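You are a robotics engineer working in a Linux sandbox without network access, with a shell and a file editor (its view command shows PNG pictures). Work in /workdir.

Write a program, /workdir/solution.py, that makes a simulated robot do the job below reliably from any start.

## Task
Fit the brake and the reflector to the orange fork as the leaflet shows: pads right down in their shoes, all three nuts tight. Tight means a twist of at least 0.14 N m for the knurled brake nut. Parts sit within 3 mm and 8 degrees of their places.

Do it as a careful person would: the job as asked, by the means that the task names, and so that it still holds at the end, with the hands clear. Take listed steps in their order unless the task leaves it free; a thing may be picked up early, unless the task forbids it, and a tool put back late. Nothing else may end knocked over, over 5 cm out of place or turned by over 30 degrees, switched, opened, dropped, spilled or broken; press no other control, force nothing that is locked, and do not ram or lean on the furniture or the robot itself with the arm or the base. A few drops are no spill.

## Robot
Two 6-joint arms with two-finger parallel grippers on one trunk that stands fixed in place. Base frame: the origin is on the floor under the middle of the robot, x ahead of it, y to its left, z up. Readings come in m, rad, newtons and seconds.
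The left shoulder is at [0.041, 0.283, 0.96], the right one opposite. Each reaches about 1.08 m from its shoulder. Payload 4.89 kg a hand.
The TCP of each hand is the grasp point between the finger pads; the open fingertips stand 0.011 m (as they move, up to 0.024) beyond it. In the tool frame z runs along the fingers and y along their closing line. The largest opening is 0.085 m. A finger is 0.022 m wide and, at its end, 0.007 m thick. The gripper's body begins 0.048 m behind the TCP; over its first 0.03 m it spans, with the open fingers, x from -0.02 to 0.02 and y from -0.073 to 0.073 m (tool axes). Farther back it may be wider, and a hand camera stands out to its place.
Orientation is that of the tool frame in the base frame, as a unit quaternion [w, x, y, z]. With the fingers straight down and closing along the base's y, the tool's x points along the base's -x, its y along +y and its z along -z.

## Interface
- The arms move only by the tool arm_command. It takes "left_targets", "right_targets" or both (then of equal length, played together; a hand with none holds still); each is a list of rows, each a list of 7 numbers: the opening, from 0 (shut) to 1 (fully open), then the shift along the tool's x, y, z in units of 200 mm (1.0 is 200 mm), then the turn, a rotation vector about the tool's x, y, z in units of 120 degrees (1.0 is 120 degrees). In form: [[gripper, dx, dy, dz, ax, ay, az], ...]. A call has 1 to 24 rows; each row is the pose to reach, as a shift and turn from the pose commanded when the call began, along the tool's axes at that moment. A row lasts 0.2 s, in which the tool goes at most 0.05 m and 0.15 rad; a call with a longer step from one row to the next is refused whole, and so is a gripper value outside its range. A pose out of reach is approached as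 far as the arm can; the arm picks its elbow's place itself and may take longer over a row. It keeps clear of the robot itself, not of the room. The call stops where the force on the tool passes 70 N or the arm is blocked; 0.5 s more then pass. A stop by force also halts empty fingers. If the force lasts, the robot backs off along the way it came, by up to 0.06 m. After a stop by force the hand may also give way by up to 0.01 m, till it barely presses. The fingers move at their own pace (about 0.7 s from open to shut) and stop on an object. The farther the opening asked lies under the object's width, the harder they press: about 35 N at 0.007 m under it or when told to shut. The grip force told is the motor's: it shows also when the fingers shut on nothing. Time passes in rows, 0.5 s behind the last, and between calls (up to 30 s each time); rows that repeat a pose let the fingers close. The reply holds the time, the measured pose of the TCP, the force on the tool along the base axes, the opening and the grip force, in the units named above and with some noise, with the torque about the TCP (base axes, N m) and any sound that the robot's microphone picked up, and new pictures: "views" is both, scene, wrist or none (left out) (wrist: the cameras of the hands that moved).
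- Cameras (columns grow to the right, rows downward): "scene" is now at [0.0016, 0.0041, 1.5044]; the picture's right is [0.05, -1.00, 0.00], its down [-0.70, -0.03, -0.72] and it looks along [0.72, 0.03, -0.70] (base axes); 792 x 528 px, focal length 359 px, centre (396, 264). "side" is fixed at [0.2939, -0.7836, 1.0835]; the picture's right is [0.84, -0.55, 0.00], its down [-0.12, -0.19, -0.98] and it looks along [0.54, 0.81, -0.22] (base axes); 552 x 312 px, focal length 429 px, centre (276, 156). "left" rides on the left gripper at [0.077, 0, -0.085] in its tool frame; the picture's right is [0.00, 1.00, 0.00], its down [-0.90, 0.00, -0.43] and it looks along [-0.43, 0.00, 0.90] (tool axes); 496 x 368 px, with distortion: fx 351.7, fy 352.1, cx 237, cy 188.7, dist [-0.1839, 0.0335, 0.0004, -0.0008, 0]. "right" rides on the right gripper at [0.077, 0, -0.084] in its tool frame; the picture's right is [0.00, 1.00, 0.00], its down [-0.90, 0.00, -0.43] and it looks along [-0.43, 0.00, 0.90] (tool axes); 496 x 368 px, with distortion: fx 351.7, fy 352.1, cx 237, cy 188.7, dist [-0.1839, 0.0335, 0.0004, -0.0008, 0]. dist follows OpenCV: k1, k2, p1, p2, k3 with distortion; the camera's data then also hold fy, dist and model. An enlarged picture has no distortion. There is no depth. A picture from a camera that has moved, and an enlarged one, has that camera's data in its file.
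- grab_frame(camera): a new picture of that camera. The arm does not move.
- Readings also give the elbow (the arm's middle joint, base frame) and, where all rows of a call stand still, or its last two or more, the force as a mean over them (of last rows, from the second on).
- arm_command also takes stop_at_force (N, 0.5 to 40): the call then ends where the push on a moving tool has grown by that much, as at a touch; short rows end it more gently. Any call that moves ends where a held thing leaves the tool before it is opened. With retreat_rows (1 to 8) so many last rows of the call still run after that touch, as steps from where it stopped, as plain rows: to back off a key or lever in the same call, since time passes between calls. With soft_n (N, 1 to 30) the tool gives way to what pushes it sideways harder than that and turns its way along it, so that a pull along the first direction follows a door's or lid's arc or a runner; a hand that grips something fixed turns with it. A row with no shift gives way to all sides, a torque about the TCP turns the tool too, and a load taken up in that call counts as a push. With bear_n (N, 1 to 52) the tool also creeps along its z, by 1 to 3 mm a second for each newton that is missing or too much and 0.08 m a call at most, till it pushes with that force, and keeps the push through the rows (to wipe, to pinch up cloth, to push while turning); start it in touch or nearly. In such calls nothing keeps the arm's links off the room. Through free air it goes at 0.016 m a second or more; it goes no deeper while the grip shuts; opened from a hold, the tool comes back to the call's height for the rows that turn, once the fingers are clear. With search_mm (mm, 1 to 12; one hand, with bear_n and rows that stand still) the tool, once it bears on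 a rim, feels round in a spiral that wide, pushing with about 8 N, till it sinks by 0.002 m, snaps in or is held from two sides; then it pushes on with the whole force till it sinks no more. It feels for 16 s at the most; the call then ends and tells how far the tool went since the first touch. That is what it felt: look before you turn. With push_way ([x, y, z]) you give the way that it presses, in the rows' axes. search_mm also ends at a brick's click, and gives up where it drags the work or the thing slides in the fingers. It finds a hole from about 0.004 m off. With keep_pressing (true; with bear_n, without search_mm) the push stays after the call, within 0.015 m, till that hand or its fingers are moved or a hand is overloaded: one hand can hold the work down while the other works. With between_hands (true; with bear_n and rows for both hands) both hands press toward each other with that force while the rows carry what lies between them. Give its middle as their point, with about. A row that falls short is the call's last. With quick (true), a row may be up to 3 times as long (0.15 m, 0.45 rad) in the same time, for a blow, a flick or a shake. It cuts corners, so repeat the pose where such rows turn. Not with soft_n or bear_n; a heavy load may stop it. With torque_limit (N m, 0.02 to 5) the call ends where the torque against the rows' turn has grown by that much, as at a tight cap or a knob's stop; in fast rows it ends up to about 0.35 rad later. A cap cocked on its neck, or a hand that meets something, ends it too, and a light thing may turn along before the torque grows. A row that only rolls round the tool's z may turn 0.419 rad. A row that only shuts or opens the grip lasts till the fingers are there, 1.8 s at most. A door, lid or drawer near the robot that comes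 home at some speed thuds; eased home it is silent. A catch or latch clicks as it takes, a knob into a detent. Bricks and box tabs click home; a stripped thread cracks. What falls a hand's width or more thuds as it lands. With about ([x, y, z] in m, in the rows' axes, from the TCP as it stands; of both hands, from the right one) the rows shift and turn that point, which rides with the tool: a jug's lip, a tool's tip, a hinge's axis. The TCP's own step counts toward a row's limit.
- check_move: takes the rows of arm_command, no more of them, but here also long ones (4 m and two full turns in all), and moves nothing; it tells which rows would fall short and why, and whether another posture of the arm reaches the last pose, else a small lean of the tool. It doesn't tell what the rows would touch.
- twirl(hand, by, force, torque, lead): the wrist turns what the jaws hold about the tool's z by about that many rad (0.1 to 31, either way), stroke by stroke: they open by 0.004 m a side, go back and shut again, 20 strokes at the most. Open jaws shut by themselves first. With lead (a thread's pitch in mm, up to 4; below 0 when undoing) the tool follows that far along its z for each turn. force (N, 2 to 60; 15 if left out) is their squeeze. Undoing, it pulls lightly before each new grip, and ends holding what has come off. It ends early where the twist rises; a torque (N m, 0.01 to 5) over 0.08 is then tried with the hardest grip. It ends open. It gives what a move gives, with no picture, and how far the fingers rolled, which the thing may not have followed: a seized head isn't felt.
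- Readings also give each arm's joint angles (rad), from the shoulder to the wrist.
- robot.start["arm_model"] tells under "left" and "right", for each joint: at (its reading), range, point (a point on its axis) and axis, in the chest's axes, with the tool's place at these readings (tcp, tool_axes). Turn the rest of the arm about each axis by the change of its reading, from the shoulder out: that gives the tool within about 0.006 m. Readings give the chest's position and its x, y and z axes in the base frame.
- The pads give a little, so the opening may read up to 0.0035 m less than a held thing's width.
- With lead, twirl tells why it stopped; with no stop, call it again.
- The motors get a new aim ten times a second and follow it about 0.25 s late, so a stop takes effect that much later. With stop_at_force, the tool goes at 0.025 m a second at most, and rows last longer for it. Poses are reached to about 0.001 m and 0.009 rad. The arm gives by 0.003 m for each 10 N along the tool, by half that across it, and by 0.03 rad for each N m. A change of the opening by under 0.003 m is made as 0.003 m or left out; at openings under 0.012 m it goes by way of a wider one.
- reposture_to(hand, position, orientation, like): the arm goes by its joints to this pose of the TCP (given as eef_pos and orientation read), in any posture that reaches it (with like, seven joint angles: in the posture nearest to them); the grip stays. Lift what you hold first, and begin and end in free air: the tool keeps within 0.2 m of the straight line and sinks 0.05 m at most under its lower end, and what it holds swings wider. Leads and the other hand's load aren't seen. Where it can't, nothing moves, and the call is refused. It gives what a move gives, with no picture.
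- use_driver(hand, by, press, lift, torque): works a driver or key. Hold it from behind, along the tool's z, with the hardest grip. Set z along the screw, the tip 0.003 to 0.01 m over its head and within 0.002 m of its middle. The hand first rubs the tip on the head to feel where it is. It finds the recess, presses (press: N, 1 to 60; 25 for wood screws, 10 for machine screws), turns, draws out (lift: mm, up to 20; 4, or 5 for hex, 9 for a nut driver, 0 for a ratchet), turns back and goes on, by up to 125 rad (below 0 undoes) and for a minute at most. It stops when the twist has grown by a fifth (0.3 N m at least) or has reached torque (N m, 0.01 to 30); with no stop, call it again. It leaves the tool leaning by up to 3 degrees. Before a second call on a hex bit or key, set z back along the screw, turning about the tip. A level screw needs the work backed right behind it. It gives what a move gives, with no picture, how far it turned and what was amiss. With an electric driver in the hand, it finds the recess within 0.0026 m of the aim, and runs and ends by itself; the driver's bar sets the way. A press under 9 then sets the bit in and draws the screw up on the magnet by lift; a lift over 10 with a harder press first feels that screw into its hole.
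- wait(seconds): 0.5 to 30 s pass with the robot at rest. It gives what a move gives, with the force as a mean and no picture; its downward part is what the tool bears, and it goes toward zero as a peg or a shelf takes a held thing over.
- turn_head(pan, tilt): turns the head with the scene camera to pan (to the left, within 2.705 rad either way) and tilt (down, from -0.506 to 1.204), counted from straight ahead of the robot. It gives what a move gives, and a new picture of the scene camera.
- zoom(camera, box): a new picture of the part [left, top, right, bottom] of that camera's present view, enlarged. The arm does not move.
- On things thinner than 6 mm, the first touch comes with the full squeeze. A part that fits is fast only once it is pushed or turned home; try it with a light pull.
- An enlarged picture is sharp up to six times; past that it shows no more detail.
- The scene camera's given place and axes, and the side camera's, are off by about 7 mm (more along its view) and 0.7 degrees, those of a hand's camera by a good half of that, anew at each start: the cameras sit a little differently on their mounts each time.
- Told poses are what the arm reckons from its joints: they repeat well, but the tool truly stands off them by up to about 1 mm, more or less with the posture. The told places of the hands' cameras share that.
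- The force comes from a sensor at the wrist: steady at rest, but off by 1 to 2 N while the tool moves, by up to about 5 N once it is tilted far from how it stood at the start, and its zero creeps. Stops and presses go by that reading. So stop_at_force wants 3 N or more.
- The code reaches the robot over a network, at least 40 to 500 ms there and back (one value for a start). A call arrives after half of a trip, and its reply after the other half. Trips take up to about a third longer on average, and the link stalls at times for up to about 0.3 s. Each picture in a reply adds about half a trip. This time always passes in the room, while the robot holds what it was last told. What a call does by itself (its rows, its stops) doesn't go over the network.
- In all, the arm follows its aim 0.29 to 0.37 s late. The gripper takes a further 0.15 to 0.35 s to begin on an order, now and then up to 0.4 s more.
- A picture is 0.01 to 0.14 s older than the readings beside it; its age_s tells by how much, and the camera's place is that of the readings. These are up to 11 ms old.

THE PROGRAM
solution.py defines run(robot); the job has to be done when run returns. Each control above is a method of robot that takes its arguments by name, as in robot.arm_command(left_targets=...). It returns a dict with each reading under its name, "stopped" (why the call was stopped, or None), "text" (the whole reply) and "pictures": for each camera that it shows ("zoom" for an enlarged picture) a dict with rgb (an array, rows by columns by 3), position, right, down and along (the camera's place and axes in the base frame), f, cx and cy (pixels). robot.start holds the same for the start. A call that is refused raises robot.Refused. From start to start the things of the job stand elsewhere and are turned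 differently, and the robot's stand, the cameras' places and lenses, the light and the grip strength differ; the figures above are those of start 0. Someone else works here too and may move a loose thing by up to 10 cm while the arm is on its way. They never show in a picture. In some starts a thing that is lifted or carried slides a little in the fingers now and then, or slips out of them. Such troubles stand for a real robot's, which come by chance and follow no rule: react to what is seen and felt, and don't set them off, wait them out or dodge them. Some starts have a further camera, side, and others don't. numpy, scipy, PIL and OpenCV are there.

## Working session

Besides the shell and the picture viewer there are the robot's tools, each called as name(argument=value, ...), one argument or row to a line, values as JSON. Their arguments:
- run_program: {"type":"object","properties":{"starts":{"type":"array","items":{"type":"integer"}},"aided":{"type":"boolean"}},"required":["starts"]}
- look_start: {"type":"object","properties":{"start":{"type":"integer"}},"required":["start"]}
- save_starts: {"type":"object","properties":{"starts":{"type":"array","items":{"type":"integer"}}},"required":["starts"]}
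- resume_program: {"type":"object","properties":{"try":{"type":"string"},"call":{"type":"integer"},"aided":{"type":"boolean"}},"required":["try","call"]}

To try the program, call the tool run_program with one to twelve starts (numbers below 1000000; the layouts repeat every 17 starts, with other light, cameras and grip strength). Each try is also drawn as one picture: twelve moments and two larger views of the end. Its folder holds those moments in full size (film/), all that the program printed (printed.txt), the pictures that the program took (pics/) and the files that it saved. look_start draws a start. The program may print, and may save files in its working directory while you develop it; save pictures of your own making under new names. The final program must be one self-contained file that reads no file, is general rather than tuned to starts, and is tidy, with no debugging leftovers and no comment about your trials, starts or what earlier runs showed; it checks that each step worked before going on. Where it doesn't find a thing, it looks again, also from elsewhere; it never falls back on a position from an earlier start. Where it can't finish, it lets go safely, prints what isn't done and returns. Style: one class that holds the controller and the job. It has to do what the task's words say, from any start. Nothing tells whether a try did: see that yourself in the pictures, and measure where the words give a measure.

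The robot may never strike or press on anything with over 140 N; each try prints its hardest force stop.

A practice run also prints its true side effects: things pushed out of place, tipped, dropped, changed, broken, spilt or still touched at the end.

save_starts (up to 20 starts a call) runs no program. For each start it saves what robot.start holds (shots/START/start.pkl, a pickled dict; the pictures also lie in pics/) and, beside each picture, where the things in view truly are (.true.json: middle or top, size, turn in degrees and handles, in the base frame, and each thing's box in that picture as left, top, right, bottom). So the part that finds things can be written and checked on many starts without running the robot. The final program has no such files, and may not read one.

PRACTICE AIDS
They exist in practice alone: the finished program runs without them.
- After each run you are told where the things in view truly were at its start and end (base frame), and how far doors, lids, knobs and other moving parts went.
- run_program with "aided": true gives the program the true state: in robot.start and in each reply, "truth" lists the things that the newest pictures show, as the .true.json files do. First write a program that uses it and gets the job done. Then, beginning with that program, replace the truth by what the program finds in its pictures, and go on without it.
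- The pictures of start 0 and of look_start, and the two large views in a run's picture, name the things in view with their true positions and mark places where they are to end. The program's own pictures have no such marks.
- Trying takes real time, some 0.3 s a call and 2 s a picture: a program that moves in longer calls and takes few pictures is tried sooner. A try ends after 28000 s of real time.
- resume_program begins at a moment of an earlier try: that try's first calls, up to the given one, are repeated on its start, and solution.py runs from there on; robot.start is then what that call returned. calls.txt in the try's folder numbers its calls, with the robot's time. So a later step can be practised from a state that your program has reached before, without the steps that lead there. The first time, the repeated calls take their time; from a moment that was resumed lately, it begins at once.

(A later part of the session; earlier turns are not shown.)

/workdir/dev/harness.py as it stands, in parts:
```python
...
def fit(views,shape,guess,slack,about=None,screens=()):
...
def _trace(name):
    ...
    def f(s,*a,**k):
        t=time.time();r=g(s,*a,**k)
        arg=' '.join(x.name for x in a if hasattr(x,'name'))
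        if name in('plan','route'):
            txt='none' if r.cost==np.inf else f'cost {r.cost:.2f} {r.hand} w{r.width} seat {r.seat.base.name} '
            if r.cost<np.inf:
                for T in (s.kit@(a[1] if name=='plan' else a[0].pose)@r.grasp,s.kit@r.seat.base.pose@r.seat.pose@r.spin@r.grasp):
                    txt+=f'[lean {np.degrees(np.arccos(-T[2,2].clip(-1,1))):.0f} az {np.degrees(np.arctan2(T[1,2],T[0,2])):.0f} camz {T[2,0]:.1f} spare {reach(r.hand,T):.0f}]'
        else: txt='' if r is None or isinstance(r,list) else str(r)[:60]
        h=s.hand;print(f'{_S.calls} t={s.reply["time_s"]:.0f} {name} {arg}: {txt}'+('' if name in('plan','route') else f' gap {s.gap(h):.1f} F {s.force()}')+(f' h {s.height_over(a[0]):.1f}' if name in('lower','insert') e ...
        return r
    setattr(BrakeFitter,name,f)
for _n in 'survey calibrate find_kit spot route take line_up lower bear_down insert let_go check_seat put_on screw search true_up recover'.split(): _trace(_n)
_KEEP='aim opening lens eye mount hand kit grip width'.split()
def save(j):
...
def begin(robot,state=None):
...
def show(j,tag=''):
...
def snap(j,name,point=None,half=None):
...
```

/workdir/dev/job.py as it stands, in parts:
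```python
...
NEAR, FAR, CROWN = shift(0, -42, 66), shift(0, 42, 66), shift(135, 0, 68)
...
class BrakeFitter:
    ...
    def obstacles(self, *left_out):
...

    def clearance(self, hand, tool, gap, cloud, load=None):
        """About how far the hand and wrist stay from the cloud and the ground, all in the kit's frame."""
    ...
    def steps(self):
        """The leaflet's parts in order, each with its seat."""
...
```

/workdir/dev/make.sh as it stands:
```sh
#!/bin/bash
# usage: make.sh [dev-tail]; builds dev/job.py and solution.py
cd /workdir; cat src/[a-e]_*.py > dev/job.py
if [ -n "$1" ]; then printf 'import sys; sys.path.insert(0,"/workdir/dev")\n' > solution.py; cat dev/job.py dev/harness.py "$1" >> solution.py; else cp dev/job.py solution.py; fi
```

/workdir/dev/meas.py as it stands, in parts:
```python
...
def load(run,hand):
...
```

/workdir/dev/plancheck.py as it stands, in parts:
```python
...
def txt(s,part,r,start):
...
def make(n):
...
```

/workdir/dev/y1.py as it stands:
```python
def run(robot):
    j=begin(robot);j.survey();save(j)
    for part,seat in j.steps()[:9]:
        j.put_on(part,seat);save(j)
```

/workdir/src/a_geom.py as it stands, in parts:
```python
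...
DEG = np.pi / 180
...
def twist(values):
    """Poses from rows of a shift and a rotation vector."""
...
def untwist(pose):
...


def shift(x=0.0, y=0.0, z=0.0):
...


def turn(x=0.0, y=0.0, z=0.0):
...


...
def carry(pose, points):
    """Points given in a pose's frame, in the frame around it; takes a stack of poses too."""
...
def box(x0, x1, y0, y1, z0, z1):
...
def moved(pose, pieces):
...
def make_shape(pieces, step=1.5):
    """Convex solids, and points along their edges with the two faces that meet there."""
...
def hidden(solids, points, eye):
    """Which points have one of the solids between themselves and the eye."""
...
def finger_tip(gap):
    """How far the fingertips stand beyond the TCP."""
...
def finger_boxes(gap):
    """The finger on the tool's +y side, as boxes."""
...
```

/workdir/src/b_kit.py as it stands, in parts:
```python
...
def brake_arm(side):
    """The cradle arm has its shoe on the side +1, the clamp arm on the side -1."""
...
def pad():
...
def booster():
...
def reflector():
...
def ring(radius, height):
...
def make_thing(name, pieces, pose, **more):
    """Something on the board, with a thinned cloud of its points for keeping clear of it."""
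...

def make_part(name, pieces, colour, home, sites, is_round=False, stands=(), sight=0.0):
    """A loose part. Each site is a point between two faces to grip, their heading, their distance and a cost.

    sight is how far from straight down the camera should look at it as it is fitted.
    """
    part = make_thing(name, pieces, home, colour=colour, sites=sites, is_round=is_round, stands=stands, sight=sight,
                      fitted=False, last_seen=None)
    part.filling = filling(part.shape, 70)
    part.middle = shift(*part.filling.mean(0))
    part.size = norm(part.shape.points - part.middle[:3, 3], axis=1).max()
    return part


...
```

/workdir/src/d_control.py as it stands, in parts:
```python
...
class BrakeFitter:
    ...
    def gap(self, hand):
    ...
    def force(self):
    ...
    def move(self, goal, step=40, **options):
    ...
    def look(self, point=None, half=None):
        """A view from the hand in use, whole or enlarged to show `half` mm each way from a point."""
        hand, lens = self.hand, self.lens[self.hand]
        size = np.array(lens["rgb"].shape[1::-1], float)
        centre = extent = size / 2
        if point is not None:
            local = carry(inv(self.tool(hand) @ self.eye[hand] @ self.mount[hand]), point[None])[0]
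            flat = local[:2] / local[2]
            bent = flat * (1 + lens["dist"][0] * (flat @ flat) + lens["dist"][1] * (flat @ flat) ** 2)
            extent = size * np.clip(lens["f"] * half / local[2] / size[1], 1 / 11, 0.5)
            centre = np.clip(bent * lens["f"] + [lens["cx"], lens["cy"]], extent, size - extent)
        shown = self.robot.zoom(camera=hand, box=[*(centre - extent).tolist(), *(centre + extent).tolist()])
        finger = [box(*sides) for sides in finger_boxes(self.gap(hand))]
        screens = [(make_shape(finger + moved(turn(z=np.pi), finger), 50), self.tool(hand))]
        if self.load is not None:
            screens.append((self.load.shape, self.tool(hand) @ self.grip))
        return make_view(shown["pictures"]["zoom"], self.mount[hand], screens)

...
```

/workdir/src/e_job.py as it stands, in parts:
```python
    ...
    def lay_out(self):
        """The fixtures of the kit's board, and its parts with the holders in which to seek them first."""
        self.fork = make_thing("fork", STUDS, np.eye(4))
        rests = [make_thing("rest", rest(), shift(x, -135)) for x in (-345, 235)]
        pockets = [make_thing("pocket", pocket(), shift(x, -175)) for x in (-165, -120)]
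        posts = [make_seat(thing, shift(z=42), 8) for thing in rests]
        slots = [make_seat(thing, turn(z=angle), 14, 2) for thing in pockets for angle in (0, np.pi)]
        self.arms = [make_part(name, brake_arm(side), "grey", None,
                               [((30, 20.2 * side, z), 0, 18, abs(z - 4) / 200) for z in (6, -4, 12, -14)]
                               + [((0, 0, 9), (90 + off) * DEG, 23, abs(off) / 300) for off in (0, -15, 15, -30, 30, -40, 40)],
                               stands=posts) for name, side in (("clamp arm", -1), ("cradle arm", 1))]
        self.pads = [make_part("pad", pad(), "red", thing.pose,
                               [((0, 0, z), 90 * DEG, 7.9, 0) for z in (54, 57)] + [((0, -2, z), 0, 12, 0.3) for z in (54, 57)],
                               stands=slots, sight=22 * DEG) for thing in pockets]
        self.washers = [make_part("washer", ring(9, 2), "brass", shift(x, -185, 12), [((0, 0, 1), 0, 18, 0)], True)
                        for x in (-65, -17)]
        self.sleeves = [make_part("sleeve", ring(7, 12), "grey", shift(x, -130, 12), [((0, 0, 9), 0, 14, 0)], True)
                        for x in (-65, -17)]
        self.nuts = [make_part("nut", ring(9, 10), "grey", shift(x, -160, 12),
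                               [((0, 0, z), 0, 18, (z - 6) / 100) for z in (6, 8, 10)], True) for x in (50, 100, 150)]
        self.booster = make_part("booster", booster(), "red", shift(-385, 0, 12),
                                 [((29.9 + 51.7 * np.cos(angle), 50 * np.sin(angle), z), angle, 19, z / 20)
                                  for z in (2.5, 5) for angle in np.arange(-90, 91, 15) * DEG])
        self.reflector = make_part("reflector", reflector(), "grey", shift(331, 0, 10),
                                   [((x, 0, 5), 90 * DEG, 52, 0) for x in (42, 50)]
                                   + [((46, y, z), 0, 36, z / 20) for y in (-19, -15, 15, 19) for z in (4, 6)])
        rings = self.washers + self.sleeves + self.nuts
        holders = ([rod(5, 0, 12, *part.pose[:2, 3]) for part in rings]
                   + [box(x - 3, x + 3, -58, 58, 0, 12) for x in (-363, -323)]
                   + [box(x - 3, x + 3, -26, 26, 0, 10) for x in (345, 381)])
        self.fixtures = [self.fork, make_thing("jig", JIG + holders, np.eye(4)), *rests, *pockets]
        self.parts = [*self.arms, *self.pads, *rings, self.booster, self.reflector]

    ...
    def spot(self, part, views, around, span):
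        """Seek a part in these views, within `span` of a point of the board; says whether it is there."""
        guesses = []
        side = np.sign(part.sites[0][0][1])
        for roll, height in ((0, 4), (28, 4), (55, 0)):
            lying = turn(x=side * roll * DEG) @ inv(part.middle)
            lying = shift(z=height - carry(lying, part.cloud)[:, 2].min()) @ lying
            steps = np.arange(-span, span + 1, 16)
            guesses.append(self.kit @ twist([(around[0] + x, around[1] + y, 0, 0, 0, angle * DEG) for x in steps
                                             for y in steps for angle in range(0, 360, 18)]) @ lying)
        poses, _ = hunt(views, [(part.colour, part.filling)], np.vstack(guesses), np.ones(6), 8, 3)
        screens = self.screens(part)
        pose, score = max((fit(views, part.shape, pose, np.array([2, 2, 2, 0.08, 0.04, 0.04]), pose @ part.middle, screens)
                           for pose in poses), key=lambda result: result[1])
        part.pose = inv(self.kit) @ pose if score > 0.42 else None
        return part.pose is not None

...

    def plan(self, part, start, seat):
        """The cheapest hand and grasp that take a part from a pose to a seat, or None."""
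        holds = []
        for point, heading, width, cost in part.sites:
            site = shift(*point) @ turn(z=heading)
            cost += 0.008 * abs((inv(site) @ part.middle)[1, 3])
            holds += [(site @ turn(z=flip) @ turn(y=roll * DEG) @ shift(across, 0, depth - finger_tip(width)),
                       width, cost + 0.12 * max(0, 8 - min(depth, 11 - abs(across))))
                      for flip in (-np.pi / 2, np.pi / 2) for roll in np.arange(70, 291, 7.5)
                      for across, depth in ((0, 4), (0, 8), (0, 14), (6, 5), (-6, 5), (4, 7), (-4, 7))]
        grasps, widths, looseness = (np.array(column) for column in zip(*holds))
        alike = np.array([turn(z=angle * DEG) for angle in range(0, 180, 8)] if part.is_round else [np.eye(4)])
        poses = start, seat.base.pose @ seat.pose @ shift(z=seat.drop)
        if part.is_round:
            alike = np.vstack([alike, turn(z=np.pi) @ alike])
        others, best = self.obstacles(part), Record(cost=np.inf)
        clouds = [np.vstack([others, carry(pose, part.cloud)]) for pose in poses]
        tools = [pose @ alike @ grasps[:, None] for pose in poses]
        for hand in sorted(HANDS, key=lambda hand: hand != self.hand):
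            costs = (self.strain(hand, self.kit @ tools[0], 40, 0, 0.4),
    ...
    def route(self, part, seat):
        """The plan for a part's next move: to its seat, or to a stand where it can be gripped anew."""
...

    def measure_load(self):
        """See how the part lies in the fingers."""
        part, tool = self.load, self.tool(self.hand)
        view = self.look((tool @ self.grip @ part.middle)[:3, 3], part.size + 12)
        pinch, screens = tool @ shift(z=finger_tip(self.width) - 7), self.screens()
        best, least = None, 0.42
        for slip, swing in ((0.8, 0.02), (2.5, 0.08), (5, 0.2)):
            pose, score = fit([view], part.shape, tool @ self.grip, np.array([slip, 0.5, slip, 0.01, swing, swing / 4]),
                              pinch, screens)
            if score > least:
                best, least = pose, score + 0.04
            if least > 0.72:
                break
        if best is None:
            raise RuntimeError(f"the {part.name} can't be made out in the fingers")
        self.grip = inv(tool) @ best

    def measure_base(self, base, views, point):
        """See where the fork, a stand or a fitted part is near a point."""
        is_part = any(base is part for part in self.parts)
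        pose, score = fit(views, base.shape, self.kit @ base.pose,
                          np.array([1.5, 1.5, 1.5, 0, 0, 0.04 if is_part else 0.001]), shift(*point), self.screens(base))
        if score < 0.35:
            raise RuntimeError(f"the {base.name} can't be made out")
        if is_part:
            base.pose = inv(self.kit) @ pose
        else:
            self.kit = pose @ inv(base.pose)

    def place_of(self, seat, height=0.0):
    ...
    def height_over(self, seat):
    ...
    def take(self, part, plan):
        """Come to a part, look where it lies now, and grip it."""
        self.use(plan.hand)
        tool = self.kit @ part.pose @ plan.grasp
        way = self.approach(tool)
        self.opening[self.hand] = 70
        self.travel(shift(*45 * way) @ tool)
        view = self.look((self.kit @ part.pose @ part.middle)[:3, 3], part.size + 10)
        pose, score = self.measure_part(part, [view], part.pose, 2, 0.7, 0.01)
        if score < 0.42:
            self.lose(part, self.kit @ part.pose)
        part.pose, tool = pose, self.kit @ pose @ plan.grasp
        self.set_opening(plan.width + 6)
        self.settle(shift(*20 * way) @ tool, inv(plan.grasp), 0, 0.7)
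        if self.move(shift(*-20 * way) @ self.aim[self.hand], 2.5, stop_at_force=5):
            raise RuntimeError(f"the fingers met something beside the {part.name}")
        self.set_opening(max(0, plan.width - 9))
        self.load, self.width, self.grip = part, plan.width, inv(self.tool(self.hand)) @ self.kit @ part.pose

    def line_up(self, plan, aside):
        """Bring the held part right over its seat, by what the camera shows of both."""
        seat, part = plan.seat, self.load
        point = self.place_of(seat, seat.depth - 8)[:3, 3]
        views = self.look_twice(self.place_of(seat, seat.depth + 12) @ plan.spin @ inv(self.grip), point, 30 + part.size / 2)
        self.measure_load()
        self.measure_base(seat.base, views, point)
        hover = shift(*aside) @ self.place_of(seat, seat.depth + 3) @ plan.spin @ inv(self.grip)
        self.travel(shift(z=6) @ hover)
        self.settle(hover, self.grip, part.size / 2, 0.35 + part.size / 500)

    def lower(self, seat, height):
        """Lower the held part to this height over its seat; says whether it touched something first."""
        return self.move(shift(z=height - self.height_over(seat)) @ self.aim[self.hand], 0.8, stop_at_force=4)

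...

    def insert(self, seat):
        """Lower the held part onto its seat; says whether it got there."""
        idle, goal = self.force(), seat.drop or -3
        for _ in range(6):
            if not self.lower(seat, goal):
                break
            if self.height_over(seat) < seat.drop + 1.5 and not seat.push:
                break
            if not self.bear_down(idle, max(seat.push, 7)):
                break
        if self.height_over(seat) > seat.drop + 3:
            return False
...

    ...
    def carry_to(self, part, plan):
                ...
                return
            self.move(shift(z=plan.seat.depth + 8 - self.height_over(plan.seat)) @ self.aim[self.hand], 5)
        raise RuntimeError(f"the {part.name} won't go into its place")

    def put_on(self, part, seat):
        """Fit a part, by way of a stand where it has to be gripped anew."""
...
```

View /tmp/m.png

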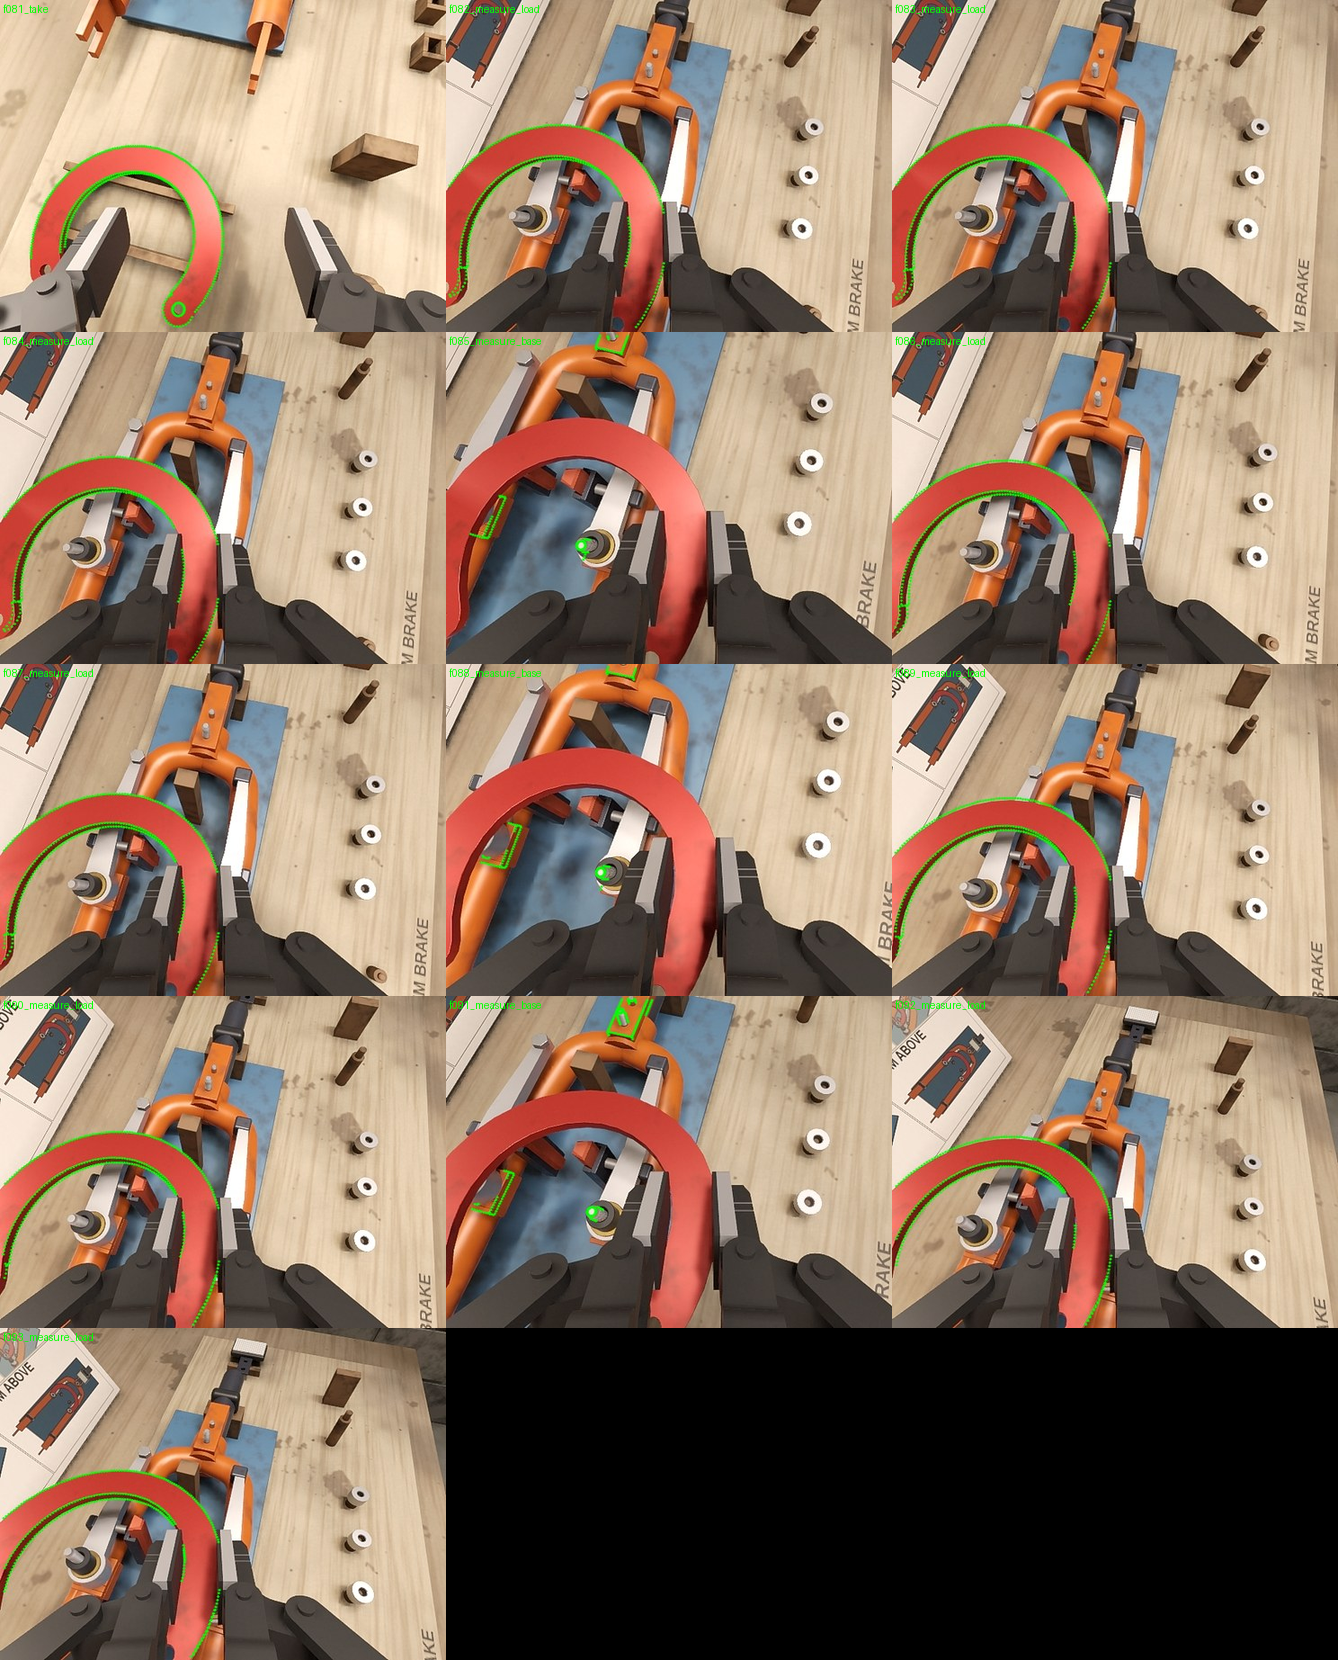

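```bash
cd /workdir && python3 - <<'EOF'
p='src/a_geom.py';s=open(p).read()
s+='''

def fingers(gap):
    finger = [box(*sides) for sides in finger_boxes(gap)]
    return make_shape(finger + moved(turn(z=np.pi), finger), 50)
'''
open(p,'w').write(s)

p='src/d_control.py';s=open(p).read()
s=s.replace('''        finger = [box(*sides) for sides in finger_boxes(self.gap(hand))]
        screens = [(make_shape(finger + moved(turn(z=np.pi), finger), 50), self.tool(hand))]
''','''        screens = [(fingers(self.gap(hand)), self.tool(hand))]
''')
open(p,'w').write(s)

p='src/b_kit.py';s=open(p).read()
a=s.index('def make_part(');b=s.index('    part.filling')
s=s[:a]+'''def make_part(name, pieces, colour, home, sites, marks=((0, 0, 0),), sight=0.0, is_round=False, stands=()):
    """A loose part. Each site is a point between two faces to grip, their heading, their distance and a cost.

    As it is fitted, the camera should see its marks, looking `sight` away from straight down.
    """
    part = make_thing(name, pieces, home, colour=colour, sites=sites, marks=np.array(marks, float), sight=sight,
                      is_round=is_round, stands=stands, fitted=False, last_seen=None)
'''+s[b:]
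open(p,'w').write(s)

p='src/e_job.py';s=open(p).read()
a=s.index('        self.arms = [make_part');b=s.index('        rings = self.washers')
s=s[:a]+'''        self.arms = [make_part(name, brake_arm(side), "grey", None,
                               [((30, 20.2 * side, z), 0, 18, abs(z - 4) / 200) for z in (6, -4, 12, -14)]
                               + [((0, 0, 9), (90 + off) * DEG, 23, abs(off) / 300) for off in (0, -15, 15, -30, 30, -40, 40)],
                               [(-4, 0, 16), (4, 0, 16), (70, 0, 16)], stands=posts)
                     for name, side in (("clamp arm", -1), ("cradle arm", 1))]
        self.pads = [make_part("pad", pad(), "red", thing.pose,
                               [((0, 0, z), 90 * DEG, 7.9, 0) for z in (54, 57)] + [((0, -2, z), 0, 12, 0.3) for z in (54, 57)],
                               sight=22 * DEG, stands=slots) for thing in pockets]
        self.washers = [make_part("washer", ring(9, 2), "brass", shift(x, -185, 12), [((0, 0, 1), 0, 18, 0)],
                                  is_round=True) for x in (-65, -17)]
        self.sleeves = [make_part("sleeve", ring(7, 12), "grey", shift(x, -130, 12), [((0, 0, 9), 0, 14, 0)],
                                  is_round=True) for x in (-65, -17)]
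        self.nuts = [make_part("nut", ring(9, 10), "grey", shift(x, -160, 12),
                               [((0, 0, z), 0, 18, (z - 6) / 100) for z in (6, 8, 10)], is_round=True) for x in (50, 100, 150)]
        self.booster = make_part("booster", booster(), "red", shift(-385, 0, 12),
                                 [((29.9 + 51.7 * np.cos(angle), 50 * np.sin(angle), z), angle, 18.5, z / 20)
                                  for z in (2.5, 5) for angle in np.arange(-120, 121, 15) * DEG],
                                 [(x, y, 5) for x in (-5, 3) for y in (-42, 42)])
        self.reflector = make_part("reflector", reflector(), "grey", shift(331, 0, 10),
                                   [((x, 0, 5), 90 * DEG, 52, 0) for x in (42, 50)]
                                   + [((46, y, z), 0, 36, z / 20) for y in (-19, -15, 15, 19) for z in (4, 6)],
                                   [(0, 0, 3), (19, 0, 3)])
'''+s[b:]
a=s.index('    def plan(self');b=s.index('        alike = np.array([turn(z=angle')
s=s[:a]+'''    def grasps(self, part):
        """The tool's poses in a part's frame that grip it, their widths, and their costs in hold and view."""
        offsets = np.array([(0, 4), (0, 8), (0, 14), (6, 5), (-6, 5), (4, 7), (-4, 7)])
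        swings = np.array([turn(z=flip) @ turn(y=roll * DEG) for flip in (-np.pi / 2, np.pi / 2)
                           for roll in np.arange(70, 291, 7.5)])
        looseness = np.tile(0.12 * np.maximum(0, 8 - np.minimum(offsets[:, 1], 11 - abs(offsets[:, 0]))), len(swings))
        eye, results = self.eye[self.hand], []
        for point, heading, width, cost in part.sites:
            site = shift(*point) @ turn(z=heading)
            tips = np.array([shift(across, 0, depth - finger_tip(width)) for across, depth in offsets])
            tools = (site @ swings[:, None] @ tips).reshape(-1, 4, 4)
            marks = carry(inv(tools), part.marks).reshape(-1, 3)
            rays = carry(inv(eye), marks)
            unseen = (abs(rays[:, :2]) > rays[:, 2:] * [0.64, 0.47]).any(1) | hidden(fingers(width).solids, marks, eye[:3, 3])
            results.append((tools, np.full(len(tools), width), cost + looseness + 0.008 * abs((inv(site) @ part.middle)[1, 3])
                            + 2 * unseen.reshape(len(tools), -1).mean(1) ** 2))
        return (np.concatenate(column) for column in zip(*results))

    def plan(self, part, start, seat):
        """The cheapest hand and grasp that take a part from a pose to a seat; its cost is endless where none does."""
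        grasps, widths, looseness = self.grasps(part)
'''+s[b:]

a=s.index('    def measure_load(');b=s.index('    def measure_base(')
s=s[:a]+'''    def measure_load(self):
        """See how the part lies in the fingers; says whether it could be made out."""
        part, tool = self.load, self.tool(self.hand)
        guess, pinch, screens = tool @ self.grip, tool @ shift(z=finger_tip(self.width) - 7), self.screens()
        view, best = self.look((guess @ part.middle)[:3, 3], part.size + 12), 0
        for slip, swing, least in ((0.8, 0.02, 0.4), (2.5, 0.08, 0.5), (5, 0.2, 0.5)):
            if best < 0.7:
                slack = np.array([slip, 0.5, slip, 0.01, swing, swing / 3])
                pose, score = fit([view], part.shape, guess, slack, pinch, screens)
                if score > max(least, best + 0.04):
                    self.grip, best = inv(tool) @ pose, score
        return best > 0

'''+s[b:]
s=s.replace('''        self.load, self.width, self.grip = part, plan.width, inv(self.tool(self.hand)) @ self.kit @ part.pose
''','''        self.load, self.width = part, plan.width
        self.grip = twist(untwist(inv(self.tool(self.hand)) @ tool) * [1, 0, 1, 0, 1, 0]) @ inv(plan.grasp)
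''')
s=s.replace('''        self.measure_load()
        self.measure_base(seat.base, views, point)
        hover''','''        if not self.measure_load():
            raise RuntimeError(f"the {part.name} can't be made out in the fingers")
        self.measure_base(seat.base, views, point)
        hover''')
a=s.index('    def lower(');b=s.index('    def insert(')
s=s[:a]+'''    def slide(self, seat, height, step, **options):
        """Move the held part along its seat's axis to this height over it."""
        way = self.place_of(seat)[:3, 2] * (height - self.height_over(seat))
        return self.move(shift(*way) @ self.aim[self.hand], step, **options)

    def bear_down(self, idle, force):
        """Press down in short steps, giving way to the side; says whether the part slid on."""
        caught = self.tool(self.hand)[2, 3]
        for _ in range(12):
            push = self.force() - idle
            if push[2] > force:
                break
            if push[2] < 2 and self.tool(self.hand)[2, 3] < caught - 2.5:
                return True
            step = np.clip(0.15 * (force - push[2]), 0.6, 1.4)
            self.move(shift(*(0.12 * push[:2]).clip(-0.6, 0.6), -step) @ self.aim[self.hand])
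        return False

'''+s[b:]
s=s.replace("if not self.lower(seat, goal):","if not self.slide(seat, goal, 0.8, stop_at_force=4):")
s=s.replace("self.move(shift(z=plan.seat.depth + 8 - self.height_over(plan.seat)) @ self.aim[self.hand], 5)","self.slide(plan.seat, plan.seat.depth + 8, 5)")
open(p,'w').write(s)
p='dev/harness.py';s=open(p).read()
s=s.replace("line_up lower bear_down","line_up slide bear_down").replace("('lower','insert')","('slide','insert')")
open(p,'w').write(s)
EOF
dev/make.sh dev/y1.py; cd dev; python3 plancheck.py 0 11 16 5 | cut -c1-130 | grep -v -E "washer|sleeve"
```

```text
START 0 [885. -35. 739.]
  clamp arm   0.47 l w18 fork [l32 az-90 c0.5 sp77][l32 az0 c0.5 sp58][ 1.  0. 22.] 0s
  cradle arm  0.48 l w23 fork [l32 az180 c0.5 sp69][l32 az-90 c0.5 sp79][ 24. -20.  34.] 0s
  pad         1.09 r w12.0 clamp arm [l10 az180 c0.2 sp37][l10 az-0 c0.2 sp36][-8.  0. 22.] 1s
  pad         0.58 r w7.9 cradle arm [l2 az90 c0.0 sp101][l2 az90 c0.0 sp37][-6.  0. 22.] 1s
  booster     2.40 l w18.5 fork [l18 az60 c0.3 sp168][l18 az60 c0.3 sp6][-7.  0. 21.] 2s
  nut         0.21 l w18 fork [l32 az16 c0.5 sp160][l32 az-68 c0.5 sp39][-0. -0. 16.] 0s
  nut         0.23 l w18 fork [l32 az24 c0.5 sp108][l32 az-12 c0.5 sp135][-2.  0. 19.] 1s
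  reflector   0.39 r w52 fork [l32 az90 c0.5 sp90][l32 az90 c0.5 sp95][ 0.  0. 12.] 0s
  nut         0.40 r w18 fork [l40 az24 c0.6 sp365][l40 az96 c0.6 sp75][-7.  0. 20.] 5s
START 11 [985.  15. 739.]
  clamp arm   0.70 r w18 fork [l40 az-90 c0.6 sp67][l40 az0 c0.6 sp28][ 0.  0. 21.] 0s
  cradle arm  2.22 l w23 fork [l25 az-165 c0.4 sp17][l25 az-75 c0.4 sp13][ 26. -12.  34.] 0s
  pad         0.15 l w7.9 pocket [l18 az90 c0.3 sp107][l18 az-90 c0.3 sp155][-1.  0. 19.] 0s
  pad         1.57 l w12.0 cradle arm [l55 az0 c0.8 sp274][l55 az0 c0.8 sp66][-7.  0. 22.] 1s
  booster     3.30 l w18.5 fork [l40 az-90 c0.6 sp41][l40 az-90 c0.6 sp6][-27.  -7.   4.] 1s
  nut         0.59 r w18 fork [l47 az-12 c0.7 sp180][l47 az32 c0.7 sp23][-3. -0. 19.] 3s
  nut         0.22 r w18 fork [l32 az24 c0.5 sp216][l32 az-12 c0.5 sp33][-2. -0. 19.] 1s
  reflector   3.44 r w36 fork [l12 az0 c-0.2 sp72][l12 az0 c-0.2 sp32][-18.   4.  24.] 1s
  nut         0.58 r w18 fork [l32 az24 c0.5 sp232][l32 az24 c0.5 sp73][-8. -0. 22.] 5s
START 16 [935. 165. 739.]
  clamp arm   0.47 l w18 fork [l32 az-90 c0.5 sp144][l32 az0 c0.5 sp105][ 1.  0. 22.] 0s
  cradle arm  0.50 l w23 fork [l25 az180 c0.4 sp57][l25 az-90 c0.4 sp76][ 26. -20.  31.] 0s
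  pad         0.94 l w12.0 clamp arm [l18 az180 c0.3 sp131][l18 az-0 c0.3 sp52][-3.  0. 22.] 1s
  pad         0.97 l w7.9 cradle arm [l18 az-90 c0.3 sp219][l18 az-90 c0.3 sp35][-7.  0. 22.] 1s
  booster     1.23 l w18.5 fork [l25 az60 c0.4 sp143][l25 az60 c0.4 sp64][-7.  0. 21.] 1s
  nut         0.21 l w18 fork [l32 az24 c0.5 sp229][l32 az-68 c0.5 sp45][ 0. -0. 16.] 0s
  nut         0.34 l w18 fork [l40 az24 c0.6 sp210][l40 az64 c0.6 sp61][ 0.  0. 16.] 1s
  reflector   3.76 r w36 fork [l12 az0 c-0.2 sp98][l12 az0 c-0.2 sp23][-18.   4.  24.] 1s
  nut         0.57 r w18 fork [l40 az-12 c0.6 sp184][l40 az72 c0.6 sp43][-7. -0. 20.] 6s
START 5 [935.  15. 739.]
  clamp arm   0.47 l w18 fork [l32 az-90 c0.5 sp67][l32 az0 c0.5 sp41][ 1.  0. 22.] 0s
  cradle arm  0.50 l w23 fork [l25 az180 c0.4 sp59][l25 az-90 c0.4 sp38][ 26. -20.  31.] 0s
  pad         1.57 l w12.0 clamp arm [l25 az180 c0.4 sp65][l25 az-0 c0.4 sp18][-3.  0. 22.] 0s
  pad         1.29 l w12.0 cradle arm [l18 az0 c0.3 sp240][l18 az0 c0.3 sp28][ 1.  0. 23.] 2s
  booster     2.67 l w18.5 fork [l40 az-90 c0.6 sp91][l40 az-90 c0.6 sp54][-27.  -7.   4.] 1s
  nut         0.24 l w18 fork [l40 az16 c0.6 sp165][l40 az-68 c0.6 sp26][-0. -0. 16.] 1s
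  nut         0.35 l w18 fork [l32 az16 c0.5 sp122][l32 az-28 c0.5 sp119][-6. -0. 20.] 2s
  reflector   0.39 r w52 fork [l32 az90 c0.5 sp47][l32 az90 c0.5 sp40][ 0.  0. 12.] 0s
  nut         0.58 r w18 fork [l32 az24 c0.5 sp280][l32 az24 c0.5 sp121][-8.  0. 22.] 9s
```

```bash
cd /workdir/dev && cat > sitecheck.py <<'EOF'
from plancheck import *
k=int(sys.argv[1])
for n in map(int,sys.argv[2:]):
    j=make(n);S=j.steps();print('START',n)
    for part,seat in S[:k]: part.pose=seat.base.pose@seat.pose
    part,seat=S[k];sites=part.sites
    for site in sites:
        part.sites=[site];r=j.plan(part,part.pose,seat)
        if r.cost<np.inf:
            G,W,L=j.grasps(part);g=np.abs(G-r.grasp).sum((1,2)).argmin()
            o=j.obstacles(part);rooms=[j.clearance(r.hand,P@r.grasp,r.width+6,np.vstack([o,carry(P,part.cloud)])) for P in(part.pose,seat.base.pose@seat.pose@shift(z=seat.drop))]
            print(np.round(site[0]),round(site[1]/DEG),txt(j,part,r,part.pose),f'loose {L[g]:.2f}',np.round(rooms,1))
EOF
python3 sitecheck.py 8 11 | cut -c1-150; python3 sitecheck.py 11 11 16 | cut -c1-150
```

```text
START 11
[ 43. -48.   2.] -75 4.41 l w18.5 fork [l32 az-75 c0.5 sp82][l32 az-75 c0.5 sp19][-6.  0. 19.] loose 2.65 [1. 1.]
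[ 30. -50.   5.] -90 3.30 l w18.5 fork [l40 az-90 c0.6 sp41][l40 az-90 c0.6 sp6][-6.  0. 19.] loose 1.88 [2. 2.]
[ 43. -48.   5.] -75 3.39 l w18.5 fork [l40 az-75 c0.6 sp87][l40 az-75 c0.6 sp35][-6.  0. 19.] loose 2.77 [2.1 2.3]
[ 66. -35.   5.] -45 4.72 l w18.5 fork [l25 az-45 c0.4 sp112][l25 az-45 c0.4 sp13][ 0.  0. 20.] loose 2.89 [1.2 1.2]
START 11
[ 46 -19   4] 0 4.51 r w36 fork [l20 az0 c-0.3 sp102][l20 az0 c-0.3 sp63][ 0.  0. 18.] loose 1.32 [1.  1.2]
[ 46 -19   6] 0 3.64 r w36 fork [l12 az0 c-0.2 sp72][l12 az0 c-0.2 sp32][-0.  0. 18.] loose 1.42 [1.6 1.9]
[ 46 -15   6] 0 4.20 r w36 fork [l12 az0 c-0.2 sp68][l12 az0 c-0.2 sp29][ 0.  0. 18.] loose 1.39 [1. 1.]
[46 15  6] 0 3.87 r w36 fork [l20 az0 c-0.3 sp62][l20 az0 c-0.3 sp24][ 6.  0. 17.] loose 0.79 [1.  1.7]
[46 19  6] 0 3.80 r w36 fork [l20 az0 c-0.3 sp58][l20 az0 c-0.3 sp20][ 6.  0. 17.] loose 0.82 [1.  2.2]
START 16
[ 46 -19   4] 0 4.51 r w36 fork [l20 az0 c-0.3 sp127][l20 az0 c-0.3 sp52][ 0.  0. 18.] loose 1.32 [1.  1.2]
[ 46 -19   6] 0 3.76 r w36 fork [l12 az0 c-0.2 sp98][l12 az0 c-0.2 sp23][-0.  0. 18.] loose 1.42 [1.6 1.9]
[ 46 -15   6] 0 4.40 r w36 fork [l20 az0 c-0.3 sp123][l20 az0 c-0.3 sp48][ 0.  0. 18.] loose 1.39 [1.  1.6]
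[46 15  6] 0 4.12 r w36 fork [l20 az0 c-0.3 sp88][l20 az0 c-0.3 sp15][ 6.  0. 17.] loose 0.79 [1.  1.7]
[46 19  6] 0 4.05 r w36 fork [l20 az0 c-0.3 sp84][l20 az0 c-0.3 sp12][ 6.  0. 17.] loose 0.82 [1.  2.2]
```

```bash
cd /workdir && ls runs/018_start0/pics | tail -30 | tr '\n' ' '; grep -n zoom runs/018_start0/calls.txt | tail -20 | cut -c1-200; python3 - <<'EOF'
import json,glob
for f in sorted(glob.glob('/workdir/runs/018_start0/pics/*zoom.json'))[-18:-10]:
    d=json.load(open(f));print(f[-14:],{k:d[k] for k in d if k not in('position','right','down')})
print(json.load(open('/workdir/runs/018_start0/pics/000_left.json')))
EOF
```

```text
387_zoom.json 387_zoom.png 389_zoom.json 389_zoom.png 390_zoom.json 390_zoom.png 402_zoom.json 402_zoom.png 404_zoom.json 404_zoom.png 405_zoom.json 405_zoom.png 423_zoom.json 423_zoom.png 425_zoom.json 425_zoom.png 426_zoom.json 426_zoom.png 446_zoom.json 446_zoom.png 448_zoom.json 448_zoom.png 449_zoom.json 449_zoom.png 465_zoom.json 465_zoom.png 467_zoom.json 467_zoom.png 468_zoom.json 468_zoom.png 318:318 600.5 s zoom
321:321 610.0 s zoom
328:328 624.3 s zoom
330:330 626.3 s zoom
331:331 626.8 s zoom
341:341 641.9 s zoom
343:343 643.8 s zoom
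344:344 644.2 s zoom
356:356 661.2 s zoom
358:358 663.1 s zoom
359:359 663.5 s zoom
376:376 688.4 s zoom
378:378 690.2 s zoom
379:379 690.7 s zoom
398:398 716.7 s zoom
400:400 718.6 s zoom
401:401 719.0 s zoom
417:417 740.5 s zoom
419:419 742.3 s zoom
420:420 742.8 s zoom
/373_zoom.json {'along': [0.0617, -0.2379, -0.9693], 'f': 355.1, 'cx': 280.2, 'cy': 157.3, 'age_s': 0.026}
/375_zoom.json {'along': [0.0633, -0.2444, -0.9677], 'f': 344.6, 'cx': 271.4, 'cy': 163.5, 'age_s': 0.045}
/376_zoom.json {'along': [0.0633, -0.2444, -0.9676], 'f': 291.6, 'cx': 233.1, 'cy': 190.0, 'age_s': 0.038}
/387_zoom.json {'along': [0.0697, -0.2279, -0.9711], 'f': 367.2, 'cx': 290.2, 'cy': 150.0, 'age_s': 0.023}
/389_zoom.json {'along': [0.0696, -0.228, -0.9712], 'f': 339.6, 'cx': 267.5, 'cy': 166.3, 'age_s': 0.035}
/390_zoom.json {'along': [0.0696, -0.228, -0.9712], 'f': 291.6, 'cx': 233.1, 'cy': 190.0, 'age_s': 0.039}
/402_zoom.json {'along': [0.0874, -0.3556, -0.9306], 'f': 362.2, 'cx': 286.1, 'cy': 153.0, 'age_s': 0.052}
/404_zoom.json {'along': [0.0862, -0.3536, -0.9314], 'f': 334.7, 'cx': 263.6, 'cy': 169.1, 'age_s': 0.025}
{'position': [0.4391, 0.2202, 1.1494], 'right': [-0.0023, 1.0, -0.0014], 'down': [0.9036, 0.0027, 0.4285], 'along': [0.4285, -0.0003, -0.9036], 'f': 351.7, 'cx': 237.0, 'cy': 188.7, 'fy': 352.1, 'dist': [-0.1839, 0.0335, 0.0004, -0.0008, 0], 'model': 'radial', 'age_s': 0.027}
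```

```bash
cd /workdir && sed -i 's/\[0.64, 0.47\]/[0.75, 0.56]/; s/for z in (2.5, 5) for angle in np.arange(-120, 121, 15)/for z in (2.5, 5, 7) for angle in np.arange(-120, 121, 15)/' src/e_job.py && dev/make.sh dev/y1.py && cd dev && python3 sitecheck.py 8 11 0 5 | cut -c1-150; python3 sitecheck.py 11 11 | cut -c1-150
```

```text
START 11
[ 43. -48.   2.] -75 4.41 l w18.5 fork [l32 az-75 c0.5 sp82][l32 az-75 c0.5 sp19][-6.  0. 19.] loose 2.65 [1. 1.]
[ 30. -50.   5.] -90 2.30 l w18.5 fork [l40 az-90 c0.6 sp41][l40 az-90 c0.6 sp6][-6.  0. 19.] loose 0.88 [2. 2.]
[ 43. -48.   5.] -75 3.39 l w18.5 fork [l40 az-75 c0.6 sp87][l40 az-75 c0.6 sp35][-6.  0. 19.] loose 2.77 [2.1 2.3]
[ 66. -35.   5.] -45 4.69 l w18.5 fork [l27 az-45 c-0.5 sp119][l27 az-45 c-0.5 sp22][-0.  0. 20.] loose 1.02 [1.1 1.1]
[ 30. -50.   7.] -90 1.91 l w18.5 fork [l40 az-90 c0.6 sp41][l40 az-90 c0.6 sp5][-6.  0. 19.] loose 0.86 [2.5 2.5]
[ 43. -48.   7.] -75 3.23 l w18.5 fork [l40 az-75 c0.6 sp87][l40 az-75 c0.6 sp35][-6.  0. 19.] loose 2.87 [2.5 2.5]
[ 56. -43.   7.] -60 4.85 l w18.5 fork [l25 az-60 c0.4 sp99][l25 az-60 c0.4 sp13][ 0. -0. 20.] loose 3.00 [1.  1.3]
[ 66. -35.   7.] -45 2.99 l w18.5 fork [l40 az-45 c0.6 sp143][l40 az-45 c0.6 sp55][-6. -0. 19.] loose 2.00 [1.2 2.3]
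[ 75. -25.   7.] -30 2.95 l w18.5 fork [l40 az-30 c0.6 sp151][l40 az-30 c0.6 sp47][-6. -0. 19.] loose 1.98 [0.9 2.6]
START 0
[  4. -43.   2.] -120 2.65 l w18.5 fork [l2 az-120 c0.0 sp132][l2 az-120 c0.0 sp7][ 6.  0. 19.] loose 0.70 [1.2 2.4]
[ 43. -48.   2.] -75 3.39 l w18.5 fork [l5 az-75 c-0.1 sp150][l5 az-75 c-0.1 sp9][-0.  0. 16.] loose 0.79 [1.1 1.5]
[  4. -43.   5.] -120 2.20 l w18.5 fork [l18 az60 c0.3 sp168][l18 az60 c0.3 sp6][-6.  0. 19.] loose 0.70 [1.7 2.4]
[ 17. -48.   5.] -105 2.77 l w18.5 fork [l10 az-105 c0.2 sp135][l10 az-105 c0.2 sp17][-0.  0. 20.] loose 0.85 [0.8 1.6]
[ 30. -50.   5.] -90 1.78 l w18.5 fork [l32 az-90 c0.5 sp150][l32 az-90 c0.5 sp70][-6.  0. 19.] loose 0.76 [1.6 1.6]
[ 43. -48.   5.] -75 2.85 l w18.5 fork [l10 az-75 c0.2 sp158][l10 az-75 c0.2 sp26][-0.  0. 20.] loose 1.39 [1.5 1.5]
[ 66. -35.   5.] -45 3.93 l w18.5 fork [l12 az-45 c-0.2 sp170][l12 az-45 c-0.2 sp25][ 0. -0. 20.] loose 1.39 [1.2 1.2]
[  4. -43.   7.] -120 2.09 l w18.5 fork [l18 az60 c0.3 sp168][l18 az60 c0.3 sp5][-6.  0. 19.] loose 0.80 [2.2 2.4]
[ 17. -48.   7.] -105 2.01 l w18.5 fork [l25 az-105 c0.4 sp117][l25 az-105 c0.4 sp33][ 0. -0. 20.] loose 0.95 [1.6 1.6]
[ 30. -50.   7.] -90 1.32 l w18.5 fork [l32 az-90 c0.5 sp150][l32 az-90 c0.5 sp70][-6.  0. 19.] loose 0.86 [2.3 2.3]
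[ 43. -48.   7.] -75 2.67 l w18.5 fork [l18 az-75 c0.3 sp167][l18 az-75 c0.3 sp46][-6.  0. 19.] loose 1.37 [1.4 1.4]
[ 56. -43.   7.] -60 3.86 l w18.5 fork [l12 az-60 c-0.2 sp169][l12 az-60 c-0.2 sp32][-0.  0. 20.] loose 1.50 [1.3 1.3]
[ 66. -35.   7.] -45 2.99 l w18.5 fork [l40 az-45 c0.6 sp243][l40 az-45 c0.6 sp119][-6. -0. 19.] loose 2.00 [1.2 2.3]
[ 75. -25.   7.] -30 3.88 l w18.5 fork [l12 az-30 c-0.2 sp165][l12 az-30 c-0.2 sp12][-0. -0. 20.] loose 0.98 [1.1 1.4]
[ 80. -13.   7.] -15 2.39 l w18.5 fork [l47 az-15 c0.7 sp254][l47 az-15 c0.7 sp100][-6. -0. 19.] loose 1.33 [1.1 2.4]
[82.  0.  7.] 0 4.61 l w18.5 fork [l27 az0 c-0.5 sp191][l27 az0 c-0.5 sp24][ 6.  0. 19.] loose 1.30 [0.8 2. ]
START 5
[ 43. -48.   2.] -75 4.17 l w18.5 fork [l32 az-75 c0.5 sp133][l32 az-75 c0.5 sp66][-6.  0. 19.] loose 2.65 [1. 1.]
[ 30. -50.   5.] -90 1.67 l w18.5 fork [l40 az-90 c0.6 sp91][l40 az-90 c0.6 sp54][-6.  0. 19.] loose 0.88 [2. 2.]
[ 43. -48.   5.] -75 3.39 l w18.5 fork [l40 az-75 c0.6 sp137][l40 az-75 c0.6 sp82][-6.  0. 19.] loose 2.77 [2.1 2.3]
[ 66. -35.   5.] -45 4.29 l w18.5 fork [l20 az-45 c-0.3 sp148][l20 az-45 c-0.3 sp38][-0.  0. 20.] loose 1.39 [1.2 1.2]
[ 17. -48.   7.] -105 2.69 l w18.5 fork [l25 az-105 c0.4 sp64][l25 az-105 c0.4 sp5][ 0. -0. 20.] loose 0.95 [1.6 1.6]
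[ 30. -50.   7.] -90 1.27 l w18.5 fork [l40 az-90 c0.6 sp91][l40 az-90 c0.6 sp53][-6.  0. 19.] loose 0.86 [2.5 2.5]
[ 43. -48.   7.] -75 2.60 l w18.5 fork [l18 az-75 c0.3 sp119][l18 az-75 c0.3 sp28][ 0.  0. 20.] loose 1.49 [1.7 1.7]
[ 56. -43.   7.] -60 4.30 l w18.5 fork [l20 az-60 c-0.3 sp139][l20 az-60 c-0.3 sp41][ 0.  0. 20.] loose 1.50 [1.3 1.3]
[ 66. -35.   7.] -45 2.81 l w18.5 fork [l32 az-45 c0.5 sp178][l32 az-45 c0.5 sp78][-6.  0. 19.] loose 2.00 [1.5 2.3]
[ 75. -25.   7.] -30 3.15 l w18.5 fork [l25 az-30 c0.4 sp161][l25 az-30 c0.4 sp42][-6.  0. 19.] loose 1.98 [0.8 2.2]
[ 80. -13.   7.] -15 4.51 l w18.5 fork [l27 az-15 c-0.5 sp164][l27 az-15 c-0.5 sp34][ 6. -0. 19.] loose 1.33 [0.8 2.1]
[82.  0.  7.] 0 5.00 l w18.5 fork [l27 az0 c-0.5 sp150][l27 az0 c-0.5 sp11][ 6.  0. 19.] loose 1.30 [0.8 2. ]
START 11
[ 46 -19   4] 0 4.51 r w36 fork [l20 az0 c-0.3 sp102][l20 az0 c-0.3 sp63][ 0.  0. 18.] loose 1.32 [1.  1.2]
[ 46 -19   6] 0 3.64 r w36 fork [l12 az0 c-0.2 sp72][l12 az0 c-0.2 sp32][-0.  0. 18.] loose 1.42 [1.6 1.9]
[ 46 -15   6] 0 4.20 r w36 fork [l12 az0 c-0.2 sp68][l12 az0 c-0.2 sp29][ 0.  0. 18.] loose 1.39 [1. 1.]
[46 15  6] 0 3.87 r w36 fork [l20 az0 c-0.3 sp62][l20 az0 c-0.3 sp24][ 6.  0. 17.] loose 0.79 [1.  1.7]
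[46 19  6] 0 3.80 r w36 fork [l20 az0 c-0.3 sp58][l20 az0 c-0.3 sp20][ 6.  0. 17.] loose 0.82 [1.  2.2]
```

```bash
cd /workdir && sed -i 's/for z in (2.5, 5, 7) for angle in np.arange(-120, 121, 15)/for z in (3, 5.5) for angle in np.arange(-120, 121, 15)/' src/e_job.py && sed -n 313,321p runs/018_start0/calls.txt | cut -c1-120; cat > dev/y2.py <<'EOF'
def run(robot):
    j=begin(robot,'018_start0/state318.pkl');S=j.steps()
    j.put_on(*S[8]);save(j)
    part,seat=S[9];plan=j.route(part,seat);j.take(part,plan);j.move(shift(z=20)@j.aim[j.hand],5);j.line_up(plan,(0,0));save(j)
    show(j,'hover');j.slide(seat,0,0.8,stop_at_force=4);show(j,'touch');print(j.reply['text']);save(j)
    snap(j,'touch',(FAR@shift(z=43))[:3,3],25)
EOF
dev/make.sh dev/y2.py
```

```text
313 594.9 s arm_command
314 596.4 s arm_command
315 598.4 s arm_command
316 598.7 s zoom
317 600.2 s arm_command
318 600.5 s zoom
319 606.5 s arm_command
320 609.7 s arm_command
321 610.0 s zoom
```

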